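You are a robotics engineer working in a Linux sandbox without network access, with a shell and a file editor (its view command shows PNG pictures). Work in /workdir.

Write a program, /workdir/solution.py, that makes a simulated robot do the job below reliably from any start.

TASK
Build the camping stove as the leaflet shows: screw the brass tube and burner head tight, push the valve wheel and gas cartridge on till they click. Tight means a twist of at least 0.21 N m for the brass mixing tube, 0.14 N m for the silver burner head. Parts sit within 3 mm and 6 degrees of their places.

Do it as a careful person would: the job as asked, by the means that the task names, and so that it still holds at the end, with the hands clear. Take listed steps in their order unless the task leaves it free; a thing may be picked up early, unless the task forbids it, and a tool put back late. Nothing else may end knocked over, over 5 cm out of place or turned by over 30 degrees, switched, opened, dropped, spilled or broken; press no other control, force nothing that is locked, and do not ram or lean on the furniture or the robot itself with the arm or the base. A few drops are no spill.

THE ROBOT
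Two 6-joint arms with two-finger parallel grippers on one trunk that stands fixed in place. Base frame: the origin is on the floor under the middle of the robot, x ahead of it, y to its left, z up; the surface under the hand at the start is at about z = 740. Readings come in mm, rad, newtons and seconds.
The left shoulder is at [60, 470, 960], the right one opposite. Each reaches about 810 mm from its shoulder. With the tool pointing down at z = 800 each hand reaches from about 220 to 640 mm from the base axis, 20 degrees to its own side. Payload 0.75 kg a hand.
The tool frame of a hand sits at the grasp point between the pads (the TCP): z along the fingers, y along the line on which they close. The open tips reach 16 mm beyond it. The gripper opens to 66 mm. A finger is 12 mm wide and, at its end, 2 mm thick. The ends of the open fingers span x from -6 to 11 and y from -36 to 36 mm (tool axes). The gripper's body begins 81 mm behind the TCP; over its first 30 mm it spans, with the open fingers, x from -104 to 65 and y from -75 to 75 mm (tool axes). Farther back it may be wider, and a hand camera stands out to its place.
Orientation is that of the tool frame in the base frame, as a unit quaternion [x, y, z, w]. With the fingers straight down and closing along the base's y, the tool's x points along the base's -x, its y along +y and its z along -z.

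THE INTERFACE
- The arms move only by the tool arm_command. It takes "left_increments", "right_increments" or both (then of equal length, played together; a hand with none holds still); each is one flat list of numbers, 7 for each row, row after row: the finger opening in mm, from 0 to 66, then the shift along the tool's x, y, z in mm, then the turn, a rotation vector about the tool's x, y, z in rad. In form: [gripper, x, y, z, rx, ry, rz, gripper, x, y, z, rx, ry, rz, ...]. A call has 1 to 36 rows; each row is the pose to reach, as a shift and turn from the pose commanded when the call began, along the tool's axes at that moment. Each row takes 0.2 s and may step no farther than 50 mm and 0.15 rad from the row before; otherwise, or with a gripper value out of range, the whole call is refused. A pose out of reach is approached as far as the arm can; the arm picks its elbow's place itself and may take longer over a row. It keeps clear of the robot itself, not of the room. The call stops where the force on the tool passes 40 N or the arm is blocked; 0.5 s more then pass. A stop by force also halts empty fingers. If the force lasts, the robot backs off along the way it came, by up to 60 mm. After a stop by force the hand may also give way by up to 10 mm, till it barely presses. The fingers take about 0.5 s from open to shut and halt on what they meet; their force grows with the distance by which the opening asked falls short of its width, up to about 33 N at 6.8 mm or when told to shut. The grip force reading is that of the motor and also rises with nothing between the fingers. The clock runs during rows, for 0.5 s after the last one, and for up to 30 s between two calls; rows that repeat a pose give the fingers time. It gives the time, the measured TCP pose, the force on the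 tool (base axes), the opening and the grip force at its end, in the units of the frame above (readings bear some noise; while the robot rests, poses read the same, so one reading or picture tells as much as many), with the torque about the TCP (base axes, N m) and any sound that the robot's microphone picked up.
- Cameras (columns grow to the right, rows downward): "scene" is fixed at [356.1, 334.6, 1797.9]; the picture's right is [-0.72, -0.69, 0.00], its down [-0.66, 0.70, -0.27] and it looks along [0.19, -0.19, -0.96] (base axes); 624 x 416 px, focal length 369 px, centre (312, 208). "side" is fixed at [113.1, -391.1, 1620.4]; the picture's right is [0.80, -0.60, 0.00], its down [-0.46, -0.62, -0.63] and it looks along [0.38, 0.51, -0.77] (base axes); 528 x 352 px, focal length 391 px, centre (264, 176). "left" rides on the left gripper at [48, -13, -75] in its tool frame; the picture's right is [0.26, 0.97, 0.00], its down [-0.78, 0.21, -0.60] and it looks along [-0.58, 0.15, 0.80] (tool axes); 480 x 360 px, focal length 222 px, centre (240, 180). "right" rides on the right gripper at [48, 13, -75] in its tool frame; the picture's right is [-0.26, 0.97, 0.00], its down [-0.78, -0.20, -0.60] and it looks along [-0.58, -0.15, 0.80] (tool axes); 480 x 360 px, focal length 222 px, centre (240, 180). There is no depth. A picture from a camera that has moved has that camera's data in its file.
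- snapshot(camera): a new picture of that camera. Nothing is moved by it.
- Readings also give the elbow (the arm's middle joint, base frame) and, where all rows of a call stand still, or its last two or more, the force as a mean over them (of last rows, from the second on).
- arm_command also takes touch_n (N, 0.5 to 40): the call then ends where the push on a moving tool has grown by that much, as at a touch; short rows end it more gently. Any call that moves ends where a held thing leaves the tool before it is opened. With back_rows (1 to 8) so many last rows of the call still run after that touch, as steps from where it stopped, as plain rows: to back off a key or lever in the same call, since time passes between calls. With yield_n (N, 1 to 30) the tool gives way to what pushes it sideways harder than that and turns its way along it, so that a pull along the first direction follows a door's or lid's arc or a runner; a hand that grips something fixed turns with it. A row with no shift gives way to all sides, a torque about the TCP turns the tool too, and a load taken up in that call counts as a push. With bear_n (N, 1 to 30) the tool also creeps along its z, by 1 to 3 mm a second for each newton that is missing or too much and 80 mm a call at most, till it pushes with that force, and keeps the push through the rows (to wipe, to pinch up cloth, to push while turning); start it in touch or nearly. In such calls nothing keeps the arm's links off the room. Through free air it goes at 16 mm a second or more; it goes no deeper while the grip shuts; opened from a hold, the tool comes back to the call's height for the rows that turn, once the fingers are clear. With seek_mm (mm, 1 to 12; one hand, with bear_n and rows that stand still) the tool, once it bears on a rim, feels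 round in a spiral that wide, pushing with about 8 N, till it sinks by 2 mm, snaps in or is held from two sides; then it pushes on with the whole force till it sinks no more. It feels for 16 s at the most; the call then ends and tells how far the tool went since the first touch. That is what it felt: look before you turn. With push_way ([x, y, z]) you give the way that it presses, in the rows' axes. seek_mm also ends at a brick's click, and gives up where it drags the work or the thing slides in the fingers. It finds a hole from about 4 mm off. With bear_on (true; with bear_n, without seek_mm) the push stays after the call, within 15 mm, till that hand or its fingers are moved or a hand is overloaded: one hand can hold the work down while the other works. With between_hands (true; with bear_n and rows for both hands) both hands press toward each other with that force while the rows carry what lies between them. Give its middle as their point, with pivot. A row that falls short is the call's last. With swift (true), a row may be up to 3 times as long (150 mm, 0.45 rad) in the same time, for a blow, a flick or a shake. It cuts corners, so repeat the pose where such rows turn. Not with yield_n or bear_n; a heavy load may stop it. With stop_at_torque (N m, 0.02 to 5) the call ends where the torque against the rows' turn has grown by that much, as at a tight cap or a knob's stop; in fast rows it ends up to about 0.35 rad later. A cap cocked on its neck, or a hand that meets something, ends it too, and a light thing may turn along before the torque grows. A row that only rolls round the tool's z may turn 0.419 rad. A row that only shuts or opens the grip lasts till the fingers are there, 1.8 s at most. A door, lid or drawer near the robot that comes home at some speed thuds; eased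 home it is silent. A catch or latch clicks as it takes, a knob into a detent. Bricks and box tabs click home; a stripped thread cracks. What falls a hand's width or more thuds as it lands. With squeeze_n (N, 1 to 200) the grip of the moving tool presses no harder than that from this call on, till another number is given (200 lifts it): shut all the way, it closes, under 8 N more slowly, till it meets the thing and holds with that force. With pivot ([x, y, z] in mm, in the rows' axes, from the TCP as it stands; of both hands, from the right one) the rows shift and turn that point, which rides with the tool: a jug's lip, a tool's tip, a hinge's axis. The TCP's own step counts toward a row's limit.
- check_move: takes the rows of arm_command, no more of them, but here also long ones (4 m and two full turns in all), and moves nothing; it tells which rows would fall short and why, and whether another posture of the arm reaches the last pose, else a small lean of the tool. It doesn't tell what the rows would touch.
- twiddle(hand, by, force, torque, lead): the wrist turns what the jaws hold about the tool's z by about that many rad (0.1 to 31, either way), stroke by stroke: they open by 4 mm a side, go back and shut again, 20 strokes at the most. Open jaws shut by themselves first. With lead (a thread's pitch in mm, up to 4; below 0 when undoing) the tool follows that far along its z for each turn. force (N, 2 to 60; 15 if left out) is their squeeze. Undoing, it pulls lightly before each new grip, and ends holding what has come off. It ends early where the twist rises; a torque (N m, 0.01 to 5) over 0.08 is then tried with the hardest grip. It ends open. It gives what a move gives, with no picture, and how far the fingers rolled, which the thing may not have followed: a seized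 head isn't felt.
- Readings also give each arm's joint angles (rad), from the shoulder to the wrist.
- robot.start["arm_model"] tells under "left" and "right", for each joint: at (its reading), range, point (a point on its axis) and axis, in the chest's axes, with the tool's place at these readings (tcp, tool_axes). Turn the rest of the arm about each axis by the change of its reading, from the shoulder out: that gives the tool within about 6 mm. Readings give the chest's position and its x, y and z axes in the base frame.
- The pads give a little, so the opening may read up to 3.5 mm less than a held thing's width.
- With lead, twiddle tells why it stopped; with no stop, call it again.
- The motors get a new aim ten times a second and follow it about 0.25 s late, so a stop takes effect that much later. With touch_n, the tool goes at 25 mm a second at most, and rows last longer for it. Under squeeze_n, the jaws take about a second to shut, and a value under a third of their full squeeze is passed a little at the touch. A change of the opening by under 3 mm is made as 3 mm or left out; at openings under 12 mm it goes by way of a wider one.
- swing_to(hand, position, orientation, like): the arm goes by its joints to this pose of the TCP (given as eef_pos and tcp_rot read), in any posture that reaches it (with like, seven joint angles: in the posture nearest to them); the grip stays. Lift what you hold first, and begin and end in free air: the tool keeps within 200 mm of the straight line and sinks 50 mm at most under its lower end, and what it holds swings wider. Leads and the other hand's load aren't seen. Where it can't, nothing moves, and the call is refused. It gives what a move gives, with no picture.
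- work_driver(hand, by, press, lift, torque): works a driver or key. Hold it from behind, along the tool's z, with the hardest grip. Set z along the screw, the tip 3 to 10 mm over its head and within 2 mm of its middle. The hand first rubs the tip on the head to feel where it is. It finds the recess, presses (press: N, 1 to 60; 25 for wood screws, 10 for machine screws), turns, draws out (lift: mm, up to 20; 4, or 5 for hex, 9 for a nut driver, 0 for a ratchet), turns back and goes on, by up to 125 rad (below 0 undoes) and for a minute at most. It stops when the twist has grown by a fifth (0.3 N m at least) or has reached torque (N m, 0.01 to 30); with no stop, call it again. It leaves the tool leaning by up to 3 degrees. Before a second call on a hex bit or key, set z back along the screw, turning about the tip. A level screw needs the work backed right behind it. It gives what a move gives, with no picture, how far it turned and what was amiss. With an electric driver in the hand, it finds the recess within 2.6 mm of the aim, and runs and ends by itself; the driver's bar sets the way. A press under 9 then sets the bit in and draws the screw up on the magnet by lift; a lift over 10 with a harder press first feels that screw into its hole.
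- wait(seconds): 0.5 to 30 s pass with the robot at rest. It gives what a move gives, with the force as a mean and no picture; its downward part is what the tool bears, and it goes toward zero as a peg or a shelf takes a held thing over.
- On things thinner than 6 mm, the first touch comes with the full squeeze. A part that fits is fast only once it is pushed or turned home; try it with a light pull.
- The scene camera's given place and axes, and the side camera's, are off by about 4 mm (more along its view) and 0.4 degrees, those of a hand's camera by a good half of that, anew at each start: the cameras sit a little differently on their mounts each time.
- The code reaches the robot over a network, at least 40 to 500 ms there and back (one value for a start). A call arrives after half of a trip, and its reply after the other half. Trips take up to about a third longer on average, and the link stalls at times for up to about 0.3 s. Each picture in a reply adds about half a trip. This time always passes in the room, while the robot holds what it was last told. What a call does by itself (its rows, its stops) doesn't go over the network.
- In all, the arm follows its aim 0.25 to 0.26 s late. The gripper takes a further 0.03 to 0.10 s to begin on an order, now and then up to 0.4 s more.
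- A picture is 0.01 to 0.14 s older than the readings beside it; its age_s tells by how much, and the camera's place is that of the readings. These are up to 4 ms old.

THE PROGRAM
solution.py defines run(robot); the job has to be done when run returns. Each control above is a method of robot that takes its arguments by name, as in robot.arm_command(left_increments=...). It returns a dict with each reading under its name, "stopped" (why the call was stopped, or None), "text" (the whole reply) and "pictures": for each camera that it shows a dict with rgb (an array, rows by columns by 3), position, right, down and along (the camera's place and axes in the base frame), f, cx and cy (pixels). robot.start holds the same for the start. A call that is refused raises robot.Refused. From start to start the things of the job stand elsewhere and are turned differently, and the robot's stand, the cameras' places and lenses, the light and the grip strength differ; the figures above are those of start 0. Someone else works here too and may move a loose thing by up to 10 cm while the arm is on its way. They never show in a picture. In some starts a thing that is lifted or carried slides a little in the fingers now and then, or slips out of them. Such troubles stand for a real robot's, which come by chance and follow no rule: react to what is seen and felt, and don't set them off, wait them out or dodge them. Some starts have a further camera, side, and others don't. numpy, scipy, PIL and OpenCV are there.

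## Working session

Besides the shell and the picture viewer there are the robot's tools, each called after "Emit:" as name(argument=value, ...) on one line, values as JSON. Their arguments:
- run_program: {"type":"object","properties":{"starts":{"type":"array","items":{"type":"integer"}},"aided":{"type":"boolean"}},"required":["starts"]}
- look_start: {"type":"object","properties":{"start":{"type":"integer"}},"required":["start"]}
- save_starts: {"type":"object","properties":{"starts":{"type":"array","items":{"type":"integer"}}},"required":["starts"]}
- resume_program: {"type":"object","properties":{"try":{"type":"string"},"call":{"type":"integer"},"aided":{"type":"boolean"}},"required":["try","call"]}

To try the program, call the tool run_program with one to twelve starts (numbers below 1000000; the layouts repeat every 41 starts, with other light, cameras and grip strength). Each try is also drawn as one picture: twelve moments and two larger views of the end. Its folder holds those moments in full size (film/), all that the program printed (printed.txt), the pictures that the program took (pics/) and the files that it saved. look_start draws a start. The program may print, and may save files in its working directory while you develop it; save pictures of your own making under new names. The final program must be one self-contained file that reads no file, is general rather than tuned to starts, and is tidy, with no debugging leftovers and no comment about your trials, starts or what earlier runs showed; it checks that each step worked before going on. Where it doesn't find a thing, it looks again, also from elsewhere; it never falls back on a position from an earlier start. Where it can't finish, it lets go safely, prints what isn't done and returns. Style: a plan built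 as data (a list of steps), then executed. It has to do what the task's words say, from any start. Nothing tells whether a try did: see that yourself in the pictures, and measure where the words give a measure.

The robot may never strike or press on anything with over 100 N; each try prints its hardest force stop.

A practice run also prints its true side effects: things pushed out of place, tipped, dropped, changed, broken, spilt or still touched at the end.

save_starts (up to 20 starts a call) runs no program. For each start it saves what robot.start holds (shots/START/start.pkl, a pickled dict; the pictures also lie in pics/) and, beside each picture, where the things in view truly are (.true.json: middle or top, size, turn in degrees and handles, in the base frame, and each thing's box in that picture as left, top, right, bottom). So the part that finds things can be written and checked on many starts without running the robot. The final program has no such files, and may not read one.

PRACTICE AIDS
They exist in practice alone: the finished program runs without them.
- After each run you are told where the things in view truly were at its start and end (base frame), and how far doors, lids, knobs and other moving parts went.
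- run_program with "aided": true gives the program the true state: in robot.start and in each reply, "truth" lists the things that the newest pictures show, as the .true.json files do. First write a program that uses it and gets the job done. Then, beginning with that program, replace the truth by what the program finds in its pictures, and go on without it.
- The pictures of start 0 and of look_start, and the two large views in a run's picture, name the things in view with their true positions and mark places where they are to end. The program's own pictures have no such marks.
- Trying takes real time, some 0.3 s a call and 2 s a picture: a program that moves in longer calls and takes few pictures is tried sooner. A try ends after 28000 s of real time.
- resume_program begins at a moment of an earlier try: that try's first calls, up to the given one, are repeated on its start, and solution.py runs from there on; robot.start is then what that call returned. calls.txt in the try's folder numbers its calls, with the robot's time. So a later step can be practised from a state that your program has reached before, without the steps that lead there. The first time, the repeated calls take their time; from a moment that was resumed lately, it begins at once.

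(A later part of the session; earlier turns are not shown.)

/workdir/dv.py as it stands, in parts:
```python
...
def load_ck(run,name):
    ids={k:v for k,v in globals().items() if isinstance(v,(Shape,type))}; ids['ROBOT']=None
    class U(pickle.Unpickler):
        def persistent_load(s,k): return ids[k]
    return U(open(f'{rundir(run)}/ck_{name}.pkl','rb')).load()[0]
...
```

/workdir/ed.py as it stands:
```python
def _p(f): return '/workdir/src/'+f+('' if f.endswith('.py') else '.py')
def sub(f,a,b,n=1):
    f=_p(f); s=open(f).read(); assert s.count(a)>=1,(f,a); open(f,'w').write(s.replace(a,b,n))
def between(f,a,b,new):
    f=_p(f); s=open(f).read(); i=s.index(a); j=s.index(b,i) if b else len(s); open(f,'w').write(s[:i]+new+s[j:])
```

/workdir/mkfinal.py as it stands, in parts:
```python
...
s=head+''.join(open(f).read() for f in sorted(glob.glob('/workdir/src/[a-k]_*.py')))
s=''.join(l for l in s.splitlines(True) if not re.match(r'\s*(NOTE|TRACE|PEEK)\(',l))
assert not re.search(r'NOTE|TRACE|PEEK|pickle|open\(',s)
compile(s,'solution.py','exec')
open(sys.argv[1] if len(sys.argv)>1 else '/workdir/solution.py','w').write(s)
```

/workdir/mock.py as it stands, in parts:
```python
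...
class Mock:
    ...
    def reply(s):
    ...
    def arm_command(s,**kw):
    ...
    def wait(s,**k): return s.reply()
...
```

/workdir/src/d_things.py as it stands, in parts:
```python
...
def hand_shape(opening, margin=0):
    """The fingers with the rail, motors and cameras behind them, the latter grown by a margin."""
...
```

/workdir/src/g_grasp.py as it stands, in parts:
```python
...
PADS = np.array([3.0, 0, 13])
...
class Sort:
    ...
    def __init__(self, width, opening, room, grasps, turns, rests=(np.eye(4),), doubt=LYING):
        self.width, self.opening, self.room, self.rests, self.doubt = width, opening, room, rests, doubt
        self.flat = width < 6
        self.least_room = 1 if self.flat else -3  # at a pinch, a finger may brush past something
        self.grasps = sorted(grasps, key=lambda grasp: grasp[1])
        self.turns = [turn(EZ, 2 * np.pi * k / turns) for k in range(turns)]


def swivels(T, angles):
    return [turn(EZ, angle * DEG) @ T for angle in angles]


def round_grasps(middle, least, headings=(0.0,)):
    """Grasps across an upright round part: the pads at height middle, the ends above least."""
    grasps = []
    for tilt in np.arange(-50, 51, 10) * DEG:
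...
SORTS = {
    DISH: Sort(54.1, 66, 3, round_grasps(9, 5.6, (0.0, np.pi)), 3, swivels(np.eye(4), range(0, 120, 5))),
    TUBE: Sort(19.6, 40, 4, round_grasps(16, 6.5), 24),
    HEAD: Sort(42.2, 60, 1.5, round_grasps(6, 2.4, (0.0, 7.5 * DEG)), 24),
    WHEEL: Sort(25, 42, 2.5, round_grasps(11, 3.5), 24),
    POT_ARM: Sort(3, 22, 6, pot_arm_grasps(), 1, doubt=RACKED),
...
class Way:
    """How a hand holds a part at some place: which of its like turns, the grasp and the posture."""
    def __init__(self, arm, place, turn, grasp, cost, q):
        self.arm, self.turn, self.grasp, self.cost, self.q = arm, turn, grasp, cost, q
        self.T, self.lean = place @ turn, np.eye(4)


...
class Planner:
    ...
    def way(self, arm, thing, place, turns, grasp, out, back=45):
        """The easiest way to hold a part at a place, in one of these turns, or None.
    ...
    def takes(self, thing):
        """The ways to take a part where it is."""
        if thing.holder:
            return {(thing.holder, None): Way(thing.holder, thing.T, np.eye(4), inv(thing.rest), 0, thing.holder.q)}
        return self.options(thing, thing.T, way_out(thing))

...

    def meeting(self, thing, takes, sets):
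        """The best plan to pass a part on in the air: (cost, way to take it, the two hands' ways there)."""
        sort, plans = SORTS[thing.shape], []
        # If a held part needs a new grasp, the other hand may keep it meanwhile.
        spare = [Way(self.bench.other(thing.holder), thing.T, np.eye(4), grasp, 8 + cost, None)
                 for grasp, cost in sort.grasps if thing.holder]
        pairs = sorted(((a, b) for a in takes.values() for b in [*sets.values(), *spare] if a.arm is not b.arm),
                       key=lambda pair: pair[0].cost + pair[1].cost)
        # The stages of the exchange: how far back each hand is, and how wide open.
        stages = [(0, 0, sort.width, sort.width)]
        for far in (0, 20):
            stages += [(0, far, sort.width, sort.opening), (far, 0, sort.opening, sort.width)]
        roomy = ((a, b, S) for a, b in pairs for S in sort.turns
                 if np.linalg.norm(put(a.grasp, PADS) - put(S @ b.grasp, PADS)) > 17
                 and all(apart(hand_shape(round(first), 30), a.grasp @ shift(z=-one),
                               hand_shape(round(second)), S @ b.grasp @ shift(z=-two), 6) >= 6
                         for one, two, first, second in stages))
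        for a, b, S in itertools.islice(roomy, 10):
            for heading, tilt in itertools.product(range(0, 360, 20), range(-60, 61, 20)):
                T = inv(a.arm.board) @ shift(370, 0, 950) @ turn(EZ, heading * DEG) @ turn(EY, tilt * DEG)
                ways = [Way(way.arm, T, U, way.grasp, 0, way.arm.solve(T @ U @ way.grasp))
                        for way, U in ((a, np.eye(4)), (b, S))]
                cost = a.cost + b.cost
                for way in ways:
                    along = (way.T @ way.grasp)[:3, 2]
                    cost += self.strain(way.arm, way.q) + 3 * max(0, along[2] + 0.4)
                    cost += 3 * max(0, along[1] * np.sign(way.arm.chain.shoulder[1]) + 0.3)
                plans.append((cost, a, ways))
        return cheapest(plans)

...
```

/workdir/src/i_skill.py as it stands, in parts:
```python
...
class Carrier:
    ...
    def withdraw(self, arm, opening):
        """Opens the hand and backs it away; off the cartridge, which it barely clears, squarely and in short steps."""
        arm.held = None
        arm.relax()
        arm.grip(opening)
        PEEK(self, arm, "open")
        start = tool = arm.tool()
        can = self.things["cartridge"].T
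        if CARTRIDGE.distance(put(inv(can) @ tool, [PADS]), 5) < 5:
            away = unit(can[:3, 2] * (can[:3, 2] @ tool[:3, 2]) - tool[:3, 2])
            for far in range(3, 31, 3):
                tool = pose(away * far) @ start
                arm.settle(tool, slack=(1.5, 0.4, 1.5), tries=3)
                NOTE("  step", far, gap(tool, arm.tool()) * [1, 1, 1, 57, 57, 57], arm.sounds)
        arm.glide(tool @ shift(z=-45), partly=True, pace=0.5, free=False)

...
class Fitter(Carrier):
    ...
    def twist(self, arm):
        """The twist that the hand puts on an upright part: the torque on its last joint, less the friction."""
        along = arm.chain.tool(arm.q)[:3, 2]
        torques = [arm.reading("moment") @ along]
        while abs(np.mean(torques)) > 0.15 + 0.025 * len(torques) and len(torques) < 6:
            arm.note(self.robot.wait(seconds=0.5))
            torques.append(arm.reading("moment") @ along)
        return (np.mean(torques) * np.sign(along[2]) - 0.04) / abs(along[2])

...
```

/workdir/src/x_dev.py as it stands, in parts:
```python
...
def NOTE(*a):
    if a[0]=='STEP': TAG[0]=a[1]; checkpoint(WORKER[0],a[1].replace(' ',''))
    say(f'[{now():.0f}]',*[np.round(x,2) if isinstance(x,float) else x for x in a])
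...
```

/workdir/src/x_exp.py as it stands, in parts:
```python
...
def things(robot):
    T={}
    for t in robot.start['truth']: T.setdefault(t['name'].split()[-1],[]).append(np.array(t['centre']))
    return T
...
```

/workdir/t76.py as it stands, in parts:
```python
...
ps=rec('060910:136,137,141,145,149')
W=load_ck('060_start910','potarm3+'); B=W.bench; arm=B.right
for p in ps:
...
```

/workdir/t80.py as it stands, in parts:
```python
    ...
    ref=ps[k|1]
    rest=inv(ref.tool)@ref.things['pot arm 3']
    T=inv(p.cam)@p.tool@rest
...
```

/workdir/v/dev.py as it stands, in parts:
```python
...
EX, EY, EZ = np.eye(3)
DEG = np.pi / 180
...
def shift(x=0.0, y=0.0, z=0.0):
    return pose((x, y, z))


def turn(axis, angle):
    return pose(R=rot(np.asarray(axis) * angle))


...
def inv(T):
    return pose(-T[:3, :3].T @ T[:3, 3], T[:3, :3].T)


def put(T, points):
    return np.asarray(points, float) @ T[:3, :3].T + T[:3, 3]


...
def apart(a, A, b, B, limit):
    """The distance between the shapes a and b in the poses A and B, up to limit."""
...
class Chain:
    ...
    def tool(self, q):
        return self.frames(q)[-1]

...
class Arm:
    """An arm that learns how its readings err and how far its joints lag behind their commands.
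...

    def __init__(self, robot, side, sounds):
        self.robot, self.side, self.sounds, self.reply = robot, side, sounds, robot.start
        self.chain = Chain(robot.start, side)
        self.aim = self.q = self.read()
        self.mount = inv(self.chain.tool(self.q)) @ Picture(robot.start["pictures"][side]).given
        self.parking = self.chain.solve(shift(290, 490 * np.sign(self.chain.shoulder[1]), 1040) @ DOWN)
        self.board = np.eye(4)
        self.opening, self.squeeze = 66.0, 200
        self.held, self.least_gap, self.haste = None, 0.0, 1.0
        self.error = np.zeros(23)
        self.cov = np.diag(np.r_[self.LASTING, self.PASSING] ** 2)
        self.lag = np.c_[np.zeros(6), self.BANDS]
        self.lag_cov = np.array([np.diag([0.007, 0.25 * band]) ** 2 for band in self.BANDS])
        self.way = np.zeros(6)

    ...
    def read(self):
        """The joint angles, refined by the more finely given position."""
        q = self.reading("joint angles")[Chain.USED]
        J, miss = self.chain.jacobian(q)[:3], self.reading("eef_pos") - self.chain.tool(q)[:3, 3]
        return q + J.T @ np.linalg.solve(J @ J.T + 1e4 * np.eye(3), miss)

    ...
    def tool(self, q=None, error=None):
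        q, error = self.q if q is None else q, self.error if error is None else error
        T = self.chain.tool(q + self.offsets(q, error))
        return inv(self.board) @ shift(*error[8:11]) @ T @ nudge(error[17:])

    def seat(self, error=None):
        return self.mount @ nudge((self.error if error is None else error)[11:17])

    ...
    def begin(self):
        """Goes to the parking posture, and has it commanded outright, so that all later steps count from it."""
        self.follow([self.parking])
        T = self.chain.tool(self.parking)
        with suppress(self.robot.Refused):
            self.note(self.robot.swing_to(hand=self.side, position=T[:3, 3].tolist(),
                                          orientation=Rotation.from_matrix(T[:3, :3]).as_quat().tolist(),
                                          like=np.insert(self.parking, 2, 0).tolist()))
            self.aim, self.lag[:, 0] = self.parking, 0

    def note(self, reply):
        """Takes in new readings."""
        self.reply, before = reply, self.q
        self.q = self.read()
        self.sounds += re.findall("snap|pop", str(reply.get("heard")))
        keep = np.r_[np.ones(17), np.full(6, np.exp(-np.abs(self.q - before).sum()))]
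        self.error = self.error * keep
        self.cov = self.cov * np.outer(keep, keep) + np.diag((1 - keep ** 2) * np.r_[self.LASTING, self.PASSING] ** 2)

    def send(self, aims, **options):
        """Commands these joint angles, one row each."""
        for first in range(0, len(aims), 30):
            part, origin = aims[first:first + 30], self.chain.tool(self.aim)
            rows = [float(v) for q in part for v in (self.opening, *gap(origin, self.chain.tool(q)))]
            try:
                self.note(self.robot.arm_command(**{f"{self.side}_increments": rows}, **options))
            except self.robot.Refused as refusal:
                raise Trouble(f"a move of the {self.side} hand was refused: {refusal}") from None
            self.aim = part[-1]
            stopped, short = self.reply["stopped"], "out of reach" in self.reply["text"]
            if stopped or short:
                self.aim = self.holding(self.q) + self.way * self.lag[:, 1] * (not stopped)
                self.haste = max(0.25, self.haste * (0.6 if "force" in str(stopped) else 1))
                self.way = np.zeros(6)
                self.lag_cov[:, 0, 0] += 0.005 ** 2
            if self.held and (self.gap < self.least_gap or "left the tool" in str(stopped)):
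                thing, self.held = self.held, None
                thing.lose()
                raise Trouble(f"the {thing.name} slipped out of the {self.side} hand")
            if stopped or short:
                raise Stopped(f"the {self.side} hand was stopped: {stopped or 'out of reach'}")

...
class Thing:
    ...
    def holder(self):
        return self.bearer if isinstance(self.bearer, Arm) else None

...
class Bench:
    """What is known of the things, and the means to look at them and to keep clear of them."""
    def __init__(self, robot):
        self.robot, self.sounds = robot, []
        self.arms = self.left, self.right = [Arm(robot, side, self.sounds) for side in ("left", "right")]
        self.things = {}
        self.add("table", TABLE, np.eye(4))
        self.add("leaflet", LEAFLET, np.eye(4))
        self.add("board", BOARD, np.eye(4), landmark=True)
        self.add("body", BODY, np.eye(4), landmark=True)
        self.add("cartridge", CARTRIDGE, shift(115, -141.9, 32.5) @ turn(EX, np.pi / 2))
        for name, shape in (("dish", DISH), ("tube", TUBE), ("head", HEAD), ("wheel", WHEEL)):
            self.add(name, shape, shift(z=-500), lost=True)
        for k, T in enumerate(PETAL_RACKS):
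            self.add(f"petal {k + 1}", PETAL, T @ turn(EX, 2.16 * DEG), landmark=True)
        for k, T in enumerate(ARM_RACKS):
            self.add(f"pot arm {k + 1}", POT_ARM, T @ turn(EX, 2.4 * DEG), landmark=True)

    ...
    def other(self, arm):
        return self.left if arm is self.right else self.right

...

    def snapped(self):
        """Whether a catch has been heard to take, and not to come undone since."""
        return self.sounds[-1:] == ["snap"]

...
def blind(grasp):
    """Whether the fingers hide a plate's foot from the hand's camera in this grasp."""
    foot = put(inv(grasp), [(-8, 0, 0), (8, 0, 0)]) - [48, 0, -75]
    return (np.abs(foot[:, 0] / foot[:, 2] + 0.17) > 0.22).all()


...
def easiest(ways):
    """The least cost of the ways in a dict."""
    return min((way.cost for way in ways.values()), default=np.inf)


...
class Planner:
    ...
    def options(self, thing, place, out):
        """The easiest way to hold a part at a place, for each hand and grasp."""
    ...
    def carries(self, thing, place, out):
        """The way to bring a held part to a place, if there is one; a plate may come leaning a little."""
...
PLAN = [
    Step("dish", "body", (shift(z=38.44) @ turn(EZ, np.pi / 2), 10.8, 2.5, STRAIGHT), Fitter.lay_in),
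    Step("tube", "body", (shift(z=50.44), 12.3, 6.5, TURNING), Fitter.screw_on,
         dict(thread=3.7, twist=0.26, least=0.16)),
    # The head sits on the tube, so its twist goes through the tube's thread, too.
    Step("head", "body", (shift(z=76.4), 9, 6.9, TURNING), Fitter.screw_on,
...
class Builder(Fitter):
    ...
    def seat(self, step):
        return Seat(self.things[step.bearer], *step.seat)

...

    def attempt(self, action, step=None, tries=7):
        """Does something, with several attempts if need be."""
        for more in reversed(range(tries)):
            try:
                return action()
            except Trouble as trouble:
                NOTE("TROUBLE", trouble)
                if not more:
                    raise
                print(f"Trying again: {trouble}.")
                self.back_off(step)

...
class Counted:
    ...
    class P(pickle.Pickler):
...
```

```bash
cd /workdir; cat > p2.py <<'E'
from ed import *
sub('e_arm','''    def __init__(self, robot, side, sounds):
        self.robot, self.side, self.sounds, self.reply = robot, side, sounds, robot.start
''','''    def __init__(self, robot, side, hear):
        self.robot, self.side, self.hear, self.reply = robot, side, hear, robot.start
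''')
sub('e_arm','''            self.note(self.robot.swing_to(hand=self.side, position=T[:3, 3].tolist(),
''','''            self.hear(self.robot.swing_to(hand=self.side, position=T[:3, 3].tolist(),
''')
sub('e_arm','''        self.sounds += re.findall("snap|pop", str(reply.get("heard")))
''','')
sub('e_arm','self.note(self.robot.arm_command(','self.hear(self.robot.arm_command(')
sub('i_skill','arm.note(self.robot.wait(seconds=0.5))','self.bench.hear(self.robot.wait(seconds=0.5))')
sub('i_skill',', arm.sounds)',', self.bench.sounds)')
sub('f_bench','[Arm(robot, side, self.sounds) for side','[Arm(robot, side, self.hear) for side')
sub('f_bench','''    def snapped(self):
''','''    def hear(self, reply):
        """Takes in a reply of the robot; an arm that was to hold still may have sagged meanwhile."""
        self.sounds += re.findall("snap|pop", str(reply.get("heard")))
        for arm in self.arms:
            arm.note(reply)

    def snapped(self):
''')
old=open('src/g_grasp.py').read()
a=old.index('    def meeting(self'); b=old.index('            for heading, tilt in itertools.product(range(0, 360, 20)')
sub('g_grasp',old[a:b],'''    def handovers(self, thing, takes, sets):
        """The pairs of ways in which one hand can take a part from the other, the easiest first, with its turn."""
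        sort = SORTS[thing.shape]
        # If a held part needs a new grasp, the other hand may keep it meanwhile, where it leaves room for that grasp.
        spare = [Way(self.bench.other(thing.holder), thing.T, np.eye(4), grasp, 8 + cost, None)
                 for grasp, cost in sort.grasps if thing.holder]
        goals = sorted((way for way in sets.values() if way.arm is thing.holder), key=lambda way: way.cost)[:8]
        pairs = [(a, b) for a in takes.values() for b in [*sets.values(), *spare] if a.arm is not b.arm]
        for a, b in sorted(pairs, key=lambda pair: pair[0].cost + pair[1].cost):
            turns = [S for S in sort.turns if sort.shares(a.grasp, S @ b.grasp)]
            if turns and (b not in spare or not goals
                          or any(sort.shares(b.grasp, S @ goal.grasp) for goal in goals for S in sort.turns)):
                yield from ((a, b, S) for S in turns)

    def meeting(self, thing, takes, sets):
        """The best plan to pass a part on in the air: (cost, way to take it, the two hands' ways there)."""
        plans = []
        for a, b, S in itertools.islice(self.handovers(thing, takes, sets), 10):
''')
sub('g_grasp','''        self.turns = [turn(EZ, 2 * np.pi * k / turns) for k in range(turns)]
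''','''        self.turns = [turn(EZ, 2 * np.pi * k / turns) for k in range(turns)]

    def shares(self, first, second):
        """Whether a part has room for two hands in these grasps, also while one of them comes or goes."""
        shut, wide = round(self.width), round(self.opening)
        stages = [(0, 0, shut, shut), (0, 0, shut, wide), (0, 0, wide, shut), (0, 20, shut, wide), (20, 0, wide, shut)]
        return np.linalg.norm(put(first, PADS) - put(second, PADS)) > 17 and all(
            apart(hand_shape(one, 30), first @ shift(z=-back), hand_shape(two), second @ shift(z=-away), 6) >= 6
            for back, away, one, two in stages)
''')
sub('j_plan','def attempt(self, action, step=None, tries=7):','def attempt(self, action, step=None, tries=8):')
E
python p2.py; grep -n "\.note(\|sounds" src/[a-j]_*.py src/x_dev.py mock.py
cat >> src/x_dev.py <<'E'
_hear=Bench.hear
def _h(s,reply):
    before=[(a.tool(),a.aim) for a in s.arms]; _hear(s,reply)
    for a,(T,aim) in zip(s.arms,before):
        d=a.tool()[:3,3]-T[:3,3]
        if a is not MOVER[0] and np.linalg.norm(d)>1: NOTE('  drift',a.side,a.held and a.held.name,d)
Bench.hear=_h; MOVER=[None]; _send2=Arm.send
def _s2(s,*a,**k): MOVER[0]=s; _send2(s,*a,**k)
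Arm.send=_s2
E
cat mk.sh sweep.sh; grep -n "def hand_shape" -B2 -A14 src/d_things.py
```

```text
src/f_bench.py:73:        self.robot, self.sounds = robot, []
src/f_bench.py:113:        self.sounds += re.findall("snap|pop", str(reply.get("heard")))
src/f_bench.py:115:            arm.note(reply)
src/f_bench.py:119:        return self.sounds[-1:] == ["snap"]
src/i_skill.py:154:                NOTE("  step", far, gap(tool, arm.tool()) * [1, 1, 1, 57, 57, 57], self.bench.sounds)
src/j_plan.py:176:            self.bench.sounds.clear()
mock.py:64:    if np.random.rand()<.3: s.sounds.append('snap')
mock.py:65:    return bool(s.sounds)
#!/bin/bash
cd /workdir; cat src/a_geom.py src/b_vis.py src/c_kin.py src/d_things.py src/e_arm.py src/f_bench.py $(ls src/[g-k]_*.py 2>/dev/null) src/x_dev.py src/$1.py > solution.py; python -c "exec(open('solution.py').read())"
#!/bin/bash
# mock over many layouts with the dev build in v/dev.py
export OMP_NUM_THREADS=1
one(){ d=/workdir/v/s$1; mkdir -p $d; cd $d; ln -sf ../../shots .; cp ../dev.py solution.py; python ../../mock.py $1 > out.txt 2>&1; echo "$1: $(grep -v "doesn't click" out.txt | sort | uniq -c | tr -s ' ' | tr '\n' '|' | cut -c1-330)"; }
export -f one
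printf '%s\n' "$@" | xargs -P2 -I{} bash -c 'one {}'
115-
116-@lru_cache(None)
117:def hand_shape(opening, margin=0):
118-    """The fingers with the rail, motors and cameras behind them, the latter grown by a margin."""
119-    shape = Shape().add(finger_shape(opening))
120-    for xs, y, zs in (((-26, 18), 76, (-72, -100)), ((-42, 24), 26, (-100, -215)),
121-                      ((-107, -40), 25, (-95, -140)), ((18, 65), 27, (-69, -96))):
122-        xs, zs = np.add(xs, (-margin, margin)), np.add(zs, (margin, -margin))
123-        shape.block([(x, side * (y + margin), z) for x in xs for side in (1, -1) for z in zs])
124-    return shape
```

```bash
cd /workdir; cat > t83.py <<'E'
exec(open('dv.py').read())
import time
for ck in ('potarm3+++++','potarm3++++++'):
    W=load_ck('060_start910',ck); P=W.planner; th=W.things['pot arm 3']; seat=W.seat([s for s in PLAN if s.part=='pot arm 3'][0])
    sets=P.options(th,seat.T,seat.out)
    for w in sets.values(): w.cost+=2.5*blind(w.grasp)
    print(ck,th.holder.side,[(w.arm.side[0],put(w.grasp,PADS).round().tolist(),round(np.arccos(-w.grasp[2,2])/DEG),round(w.cost,1)) for w in sorted(sets.values(),key=lambda w:w.cost)[:8]])
    for k in range(4):
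        c=easiest(P.carries(th,seat.T,seat.out)); print('  holder',th.holder.side,'pads',put(inv(th.rest),PADS),'carry',c)
        if c<50: break
        t0=time.time(); cost,a,(g,t)=P.meeting(th,P.takes(th),sets); print('  meeting',cost,time.time()-t0)
        th.bearer,th.rest=t.arm,inv(t.grasp)
E
OMP_NUM_THREADS=1 python t83.py; ./mk.sh e14; cp solution.py v/dev.py; (time REDO=123456 ./sweep.sh 8 13) 2>&1 | cut -c1-400
```

```text
potarm3+++++ left [('r', [-1.0, 0.0, 45.0], 10, np.float64(0.1)), ('r', [-1.0, 0.0, 45.0], 20, np.float64(0.1)), ('r', [-1.0, 0.0, 45.0], 30, np.float64(0.2)), ('r', [-1.0, 0.0, 29.0], 10, np.float64(0.6)), ('r', [-1.0, 0.0, 29.0], 20, np.float64(0.6)), ('r', [-1.0, 0.0, 29.0], 30, np.float64(0.7)), ('r', [-1.0, 0.0, 45.0], 10, np.float64(0.8)), ('r', [-2.0, 0.0, 46.0], 40, np.float64(0.9))]
  holder left pads [-0.48 -0.   58.6 ] carry inf
  meeting 11.455420902811879 0.16913437843322754
  holder right pads [ 2.82 -0.   30.97] carry inf
8:  1 The stove is built.| 1 start 8 calls 549 pics 174 robot s 1766 cpu 115|
13:  1 The stove is built.| 1 start 13 calls 591 pics 183 robot s 1846 cpu 124|

real	2m4.625s
user	3m55.891s
sys	0m0.119sTraceback (most recent call last):
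  File "/workdir/t83.py", line 11, in <module>
    t0=time.time(); cost,a,(g,t)=P.meeting(th,P.takes(th),sets); print('  meeting',cost,time.time()-t0)
                           ^^^^^
TypeError: cannot unpack non-iterable NoneType object
```

```bash
cd /workdir; cat > t84.py <<'E'
exec(open('dv.py').read())
import time
def d(G): return (put(G,PADS)[[0,2]].round().astype(int).tolist(),round(np.arctan2(G[0,2],-G[2,2])/DEG),'cam+x' if put(G,(48,0,-75))[0]-put(G,(0,0,-75))[0]>0 else 'cam-x')
W=load_ck('060_start910','potarm3'); P=W.planner; th=W.things['pot arm 3']; seat=W.seat([s for s in PLAN if s.part=='pot arm 3'][0])
sets=P.options(th,seat.T,seat.out)
for w in sets.values(): w.cost+=2.5*blind(w.grasp)
print('sets',[(w.arm.side[0],*d(w.grasp),float(round(w.cost,1))) for w in sorted(sets.values(),key=lambda w:w.cost)])
takes=P.takes(th)
print('takes',len(takes),[(w.arm.side[0],*d(w.grasp),float(round(w.cost,1))) for w in sorted(takes.values(),key=lambda w:w.cost)][:30])
for a,b,S in itertools.islice(P.handovers(th,takes,sets),10): print(d(a.grasp),d(b.grasp),round(a.cost+b.cost,1))
for ck in ('potarm3++++','potarm3+++++','potarm3++++++'):
    W=load_ck('060_start910',ck); th=W.things['pot arm 3']; print(ck,th.holder.side,d(inv(th.rest)))
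E
OMP_NUM_THREADS=1 python t84.py
```

```text
sets [('r', [-1, 45], -10, 'cam+x', 0.1), ('r', [-1, 45], -20, 'cam+x', 0.1), ('r', [-1, 45], -30, 'cam+x', 0.2), ('r', [-1, 29], -10, 'cam+x', 0.6), ('r', [-1, 29], -20, 'cam+x', 0.6), ('r', [-1, 29], -30, 'cam+x', 0.7), ('r', [0, 45], 0, 'cam+x', 0.8), ('r', [-1, 45], -10, 'cam-x', 0.9), ('r', [-2, 46], -40, 'cam+x', 0.9), ('r', [-1, 58], -10, 'cam+x', 1.0), ('r', [0, 45], 0, 'cam-x', 1.1), ('r', [-1, 58], -20, 'cam+x', 1.1), ('r', [0, 29], 0, 'cam+x', 1.2), ('r', [-1, 58], -30, 'cam+x', 1.2), ('r', [-1, 29], -10, 'cam-x', 1.4), ('r', [0, 29], 0, 'cam-x', 1.6), ('r', [-2, 30], -40, 'cam+x', 1.6), ('r', [-2, 59], -40, 'cam+x', 1.8), ('r', [-1, 58], -10, 'cam-x', 1.9), ('r', [0, 58], 0, 'cam+x', 1.9), ('r', [-2, 46], -50, 'cam+x', 2.0), ('r', [0, 58], 0, 'cam-x', 2.1), ('r', [-3, 46], -60, 'cam+x', 2.3), ('r', [-2, 30], -50, 'cam+x', 2.6), ('r', [-2, 59], -50, 'cam+x', 2.9), ('r', [-2, 45], -30, 'cam-x', 2.9), ('r', [-3, 30], -60, 'cam+x', 3.0), ('r', [-1, 45], -20, 'cam-x', 3.1), ('r', [-3, 60], -60, 'cam+x', 3.2), ('r', [-2, 29], -30, 'cam-x', 3.4), ('r', [-1, 29], -20, 'cam-x', 3.6), ('r', [-2, 46], -40, 'cam-x', 3.6), ('r', [-3, 47], -70, 'cam+x', 3.9), ('r', [-2, 58], -30, 'cam-x', 3.9), ('r', [-1, 58], -20, 'cam-x', 4.1), ('r', [-2, 30], -40, 'cam-x', 4.2), ('r', [-2, 46], -50, 'cam-x', 4.4), ('r', [-2, 59], -40, 'cam-x', 4.5), ('r', [-3, 46], -60, 'cam-x', 4.5), ('r', [-3, 31], -70, 'cam+x', 4.7), ('r', [-2, 30], -50, 'cam-x', 5.0), ('r', [-3, 30], -60, 'cam-x', 5.1), ('r', [-3, 47], -70, 'cam-x', 5.1), ('r', [-2, 59], -50, 'cam-x', 5.4), ('r', [-3, 47], -80, 'cam+x', 5.4), ('r', [-3, 60], -60, 'cam-x', 5.5), ('r', [-3, 31], -70, 'cam-x', 5.7), ('r', [-3, 60], -70, 'cam-x', 6.1), ('r', [-3, 60], -80, 'cam-x', 6.9), ('r',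 [-3, 60], -70, 'cam+x', 7.2), ('r', [-3, 60], -80, 'cam+x', 8.7)]
takes 49 [('l', [0, 45], 0, 'cam-x', 0.0), ('l', [-1, 45], -10, 'cam-x', 0.0), ('l', [1, 45], 10, 'cam-x', 0.1), ('l', [-1, 45], -20, 'cam-x', 0.1), ('l', [1, 45], 10, 'cam+x', 0.2), ('l', [0, 45], 0, 'cam+x', 0.2), ('l', [1, 45], 20, 'cam-x', 0.2), ('l', [-2, 45], -30, 'cam-x', 0.2), ('l', [-1, 45], -10, 'cam+x', 0.2), ('l', [1, 45], 20, 'cam+x', 0.3), ('l', [-1, 45], -20, 'cam+x', 0.5), ('l', [0, 29], 0, 'cam-x', 0.5), ('l', [-1, 29], -10, 'cam-x', 0.5), ('l', [1, 29], 10, 'cam-x', 0.6), ('l', [-1, 29], -20, 'cam-x', 0.6), ('l', [1, 29], 10, 'cam+x', 0.7), ('l', [0, 29], 0, 'cam+x', 0.7), ('l', [-2, 29], -30, 'cam-x', 0.7), ('l', [-1, 29], -10, 'cam+x', 0.7), ('l', [-1, 45], -30, 'cam+x', 0.7), ('l', [1, 29], 20, 'cam-x', 0.8), ('l', [1, 29], 20, 'cam+x', 0.8), ('l', [-1, 29], -20, 'cam+x', 1.0), ('l', [0, 58], 0, 'cam-x', 1.0), ('l', [-1, 58], -10, 'cam-x', 1.0), ('l', [1, 45], 30, 'cam-x', 1.0), ('l', [-2, 46], -40, 'cam+x', 1.0), ('l', [1, 58], 10, 'cam-x', 1.1), ('l', [-1, 58], -20, 'cam-x', 1.1), ('l', [2, 45], 30, 'cam+x', 1.2)]
([1, 58], 30, 'cam-x') ([-3, 31], -70, 'cam+x') 6.6
([2, 58], 30, 'cam+x') ([-3, 31], -70, 'cam+x') 6.8
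([1, 58], 20, 'cam-x') ([-3, 31], -70, 'cam-x') 6.9
([1, 58], 20, 'cam+x') ([-3, 31], -70, 'cam-x') 6.9
([1, 58], 30, 'cam-x') ([-3, 30], -60, 'cam-x') 7.0
([2, 58], 30, 'cam+x') ([-3, 30], -60, 'cam-x') 7.2
([1, 58], 30, 'cam-x') ([-3, 31], -70, 'cam-x') 7.7
([2, 58], 30, 'cam+x') ([-3, 31], -70, 'cam-x') 7.8
potarm3++++ right ([4, 38], -79, 'cam+x')
potarm3+++++ left ([0, 59], -10, 'cam+x')
potarm3++++++ right ([3, 31], 80, 'cam+x')
```

```bash
cd /workdir; cat > p2.py <<'E'
from ed import *
old=open('src/g_grasp.py').read()
a=old.index('    def handovers(self'); b=old.index('            for heading, tilt in itertools.product(range(0, 360, 20)')
sub('g_grasp',old[a:b],'''    def handovers(self, thing, takes, sets):
        """The easiest pairs of ways in which one hand can take a part from the other, each with the part's turn.

        A held part that needs a new grasp may have to go to and fro between the hands before it has it.
        """
        sort, goals = SORTS[thing.shape], list(sets.values())
        spare = [Way(arm, thing.T, np.eye(4), grasp, 8 + cost, None)
                 for arm in self.bench.arms for grasp, cost in sort.grasps]

        def links(givers):
            pairs = sorted(((a, b) for a in givers for b in goals if a.arm is not b.arm),
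                           key=lambda pair: pair[0].cost + pair[1].cost)
            return ((a, b, S) for a, b in pairs for S in sort.turns if sort.shares(a.grasp, S @ b.grasp))

        for more in (2, 1, 0) if thing.holder else (0,):
            found = list(itertools.islice(links(takes.values()), 10))
            if found or not more:
                return found
            goals = [Way(a.arm, thing.T, a.turn, a.grasp, a.cost + b.cost, None)
                     for way in spare for a, b, _ in itertools.islice(links([way]), 1)]

    def meeting(self, thing, takes, sets):
        """The best plan to pass a part on in the air: (cost, way to take it, the two hands' ways there)."""
        plans = []
        for a, b, S in self.handovers(thing, takes, sets):
''')
E
python p2.py; sed -i "s/for ck in ('potarm3+++++','potarm3++++++')/for ck in ('potarm3++++','potarm3+++++','potarm3++++++')/; s/^    print(ck,th.holder.side,.*/    print(ck)/; s/    for k in range(4):/    if ck=='potarm3++++': th.rest=th.rest@nudge(np.array([4.8,0,-.24,0,-6.4*DEG,0]))\n    for k in range(5):/" t83.py; OMP_NUM_THREADS=1 python t83.py
```

```text
potarm3++++
  holder right pads [ 3.37  0.02 37.86] carry inf
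  meeting 15.399327842578963 1.6928822994232178
  holder left pads [ 1.5  0.  58.4] carry inf
  meeting 4.846287946664367 0.2262430191040039
  holder right pads [-2.82  0.   30.97] carry 2.8620683261411592
potarm3+++++
  holder left pads [-0.48 -0.   58.6 ] carry infTraceback (most recent call last):
  File "/workdir/t83.py", line 12, in <module>
    t0=time.time(); cost,a,(g,t)=P.meeting(th,P.takes(th),sets); print('  meeting',cost,time.time()-t0)
                           ^^^^^
TypeError: cannot unpack non-iterable NoneType object
```

```bash
cd /workdir; ./mk.sh e14; cp solution.py v/dev.py; (time ./sweep.sh 8 20) 2>&1 | cut -c1-400; mkdir -p old/src22; cp src/*.py old/src22/
```

```text
8:  1 The stove is built.| 1 start 8 calls 454 pics 145 robot s 1501 cpu 91|
20:  1 The stove is built.| 1 start 20 calls 364 pics 121 robot s 1115 cpu 105|

real	1m45.804s
user	3m13.559s
sys	0m0.148s
```

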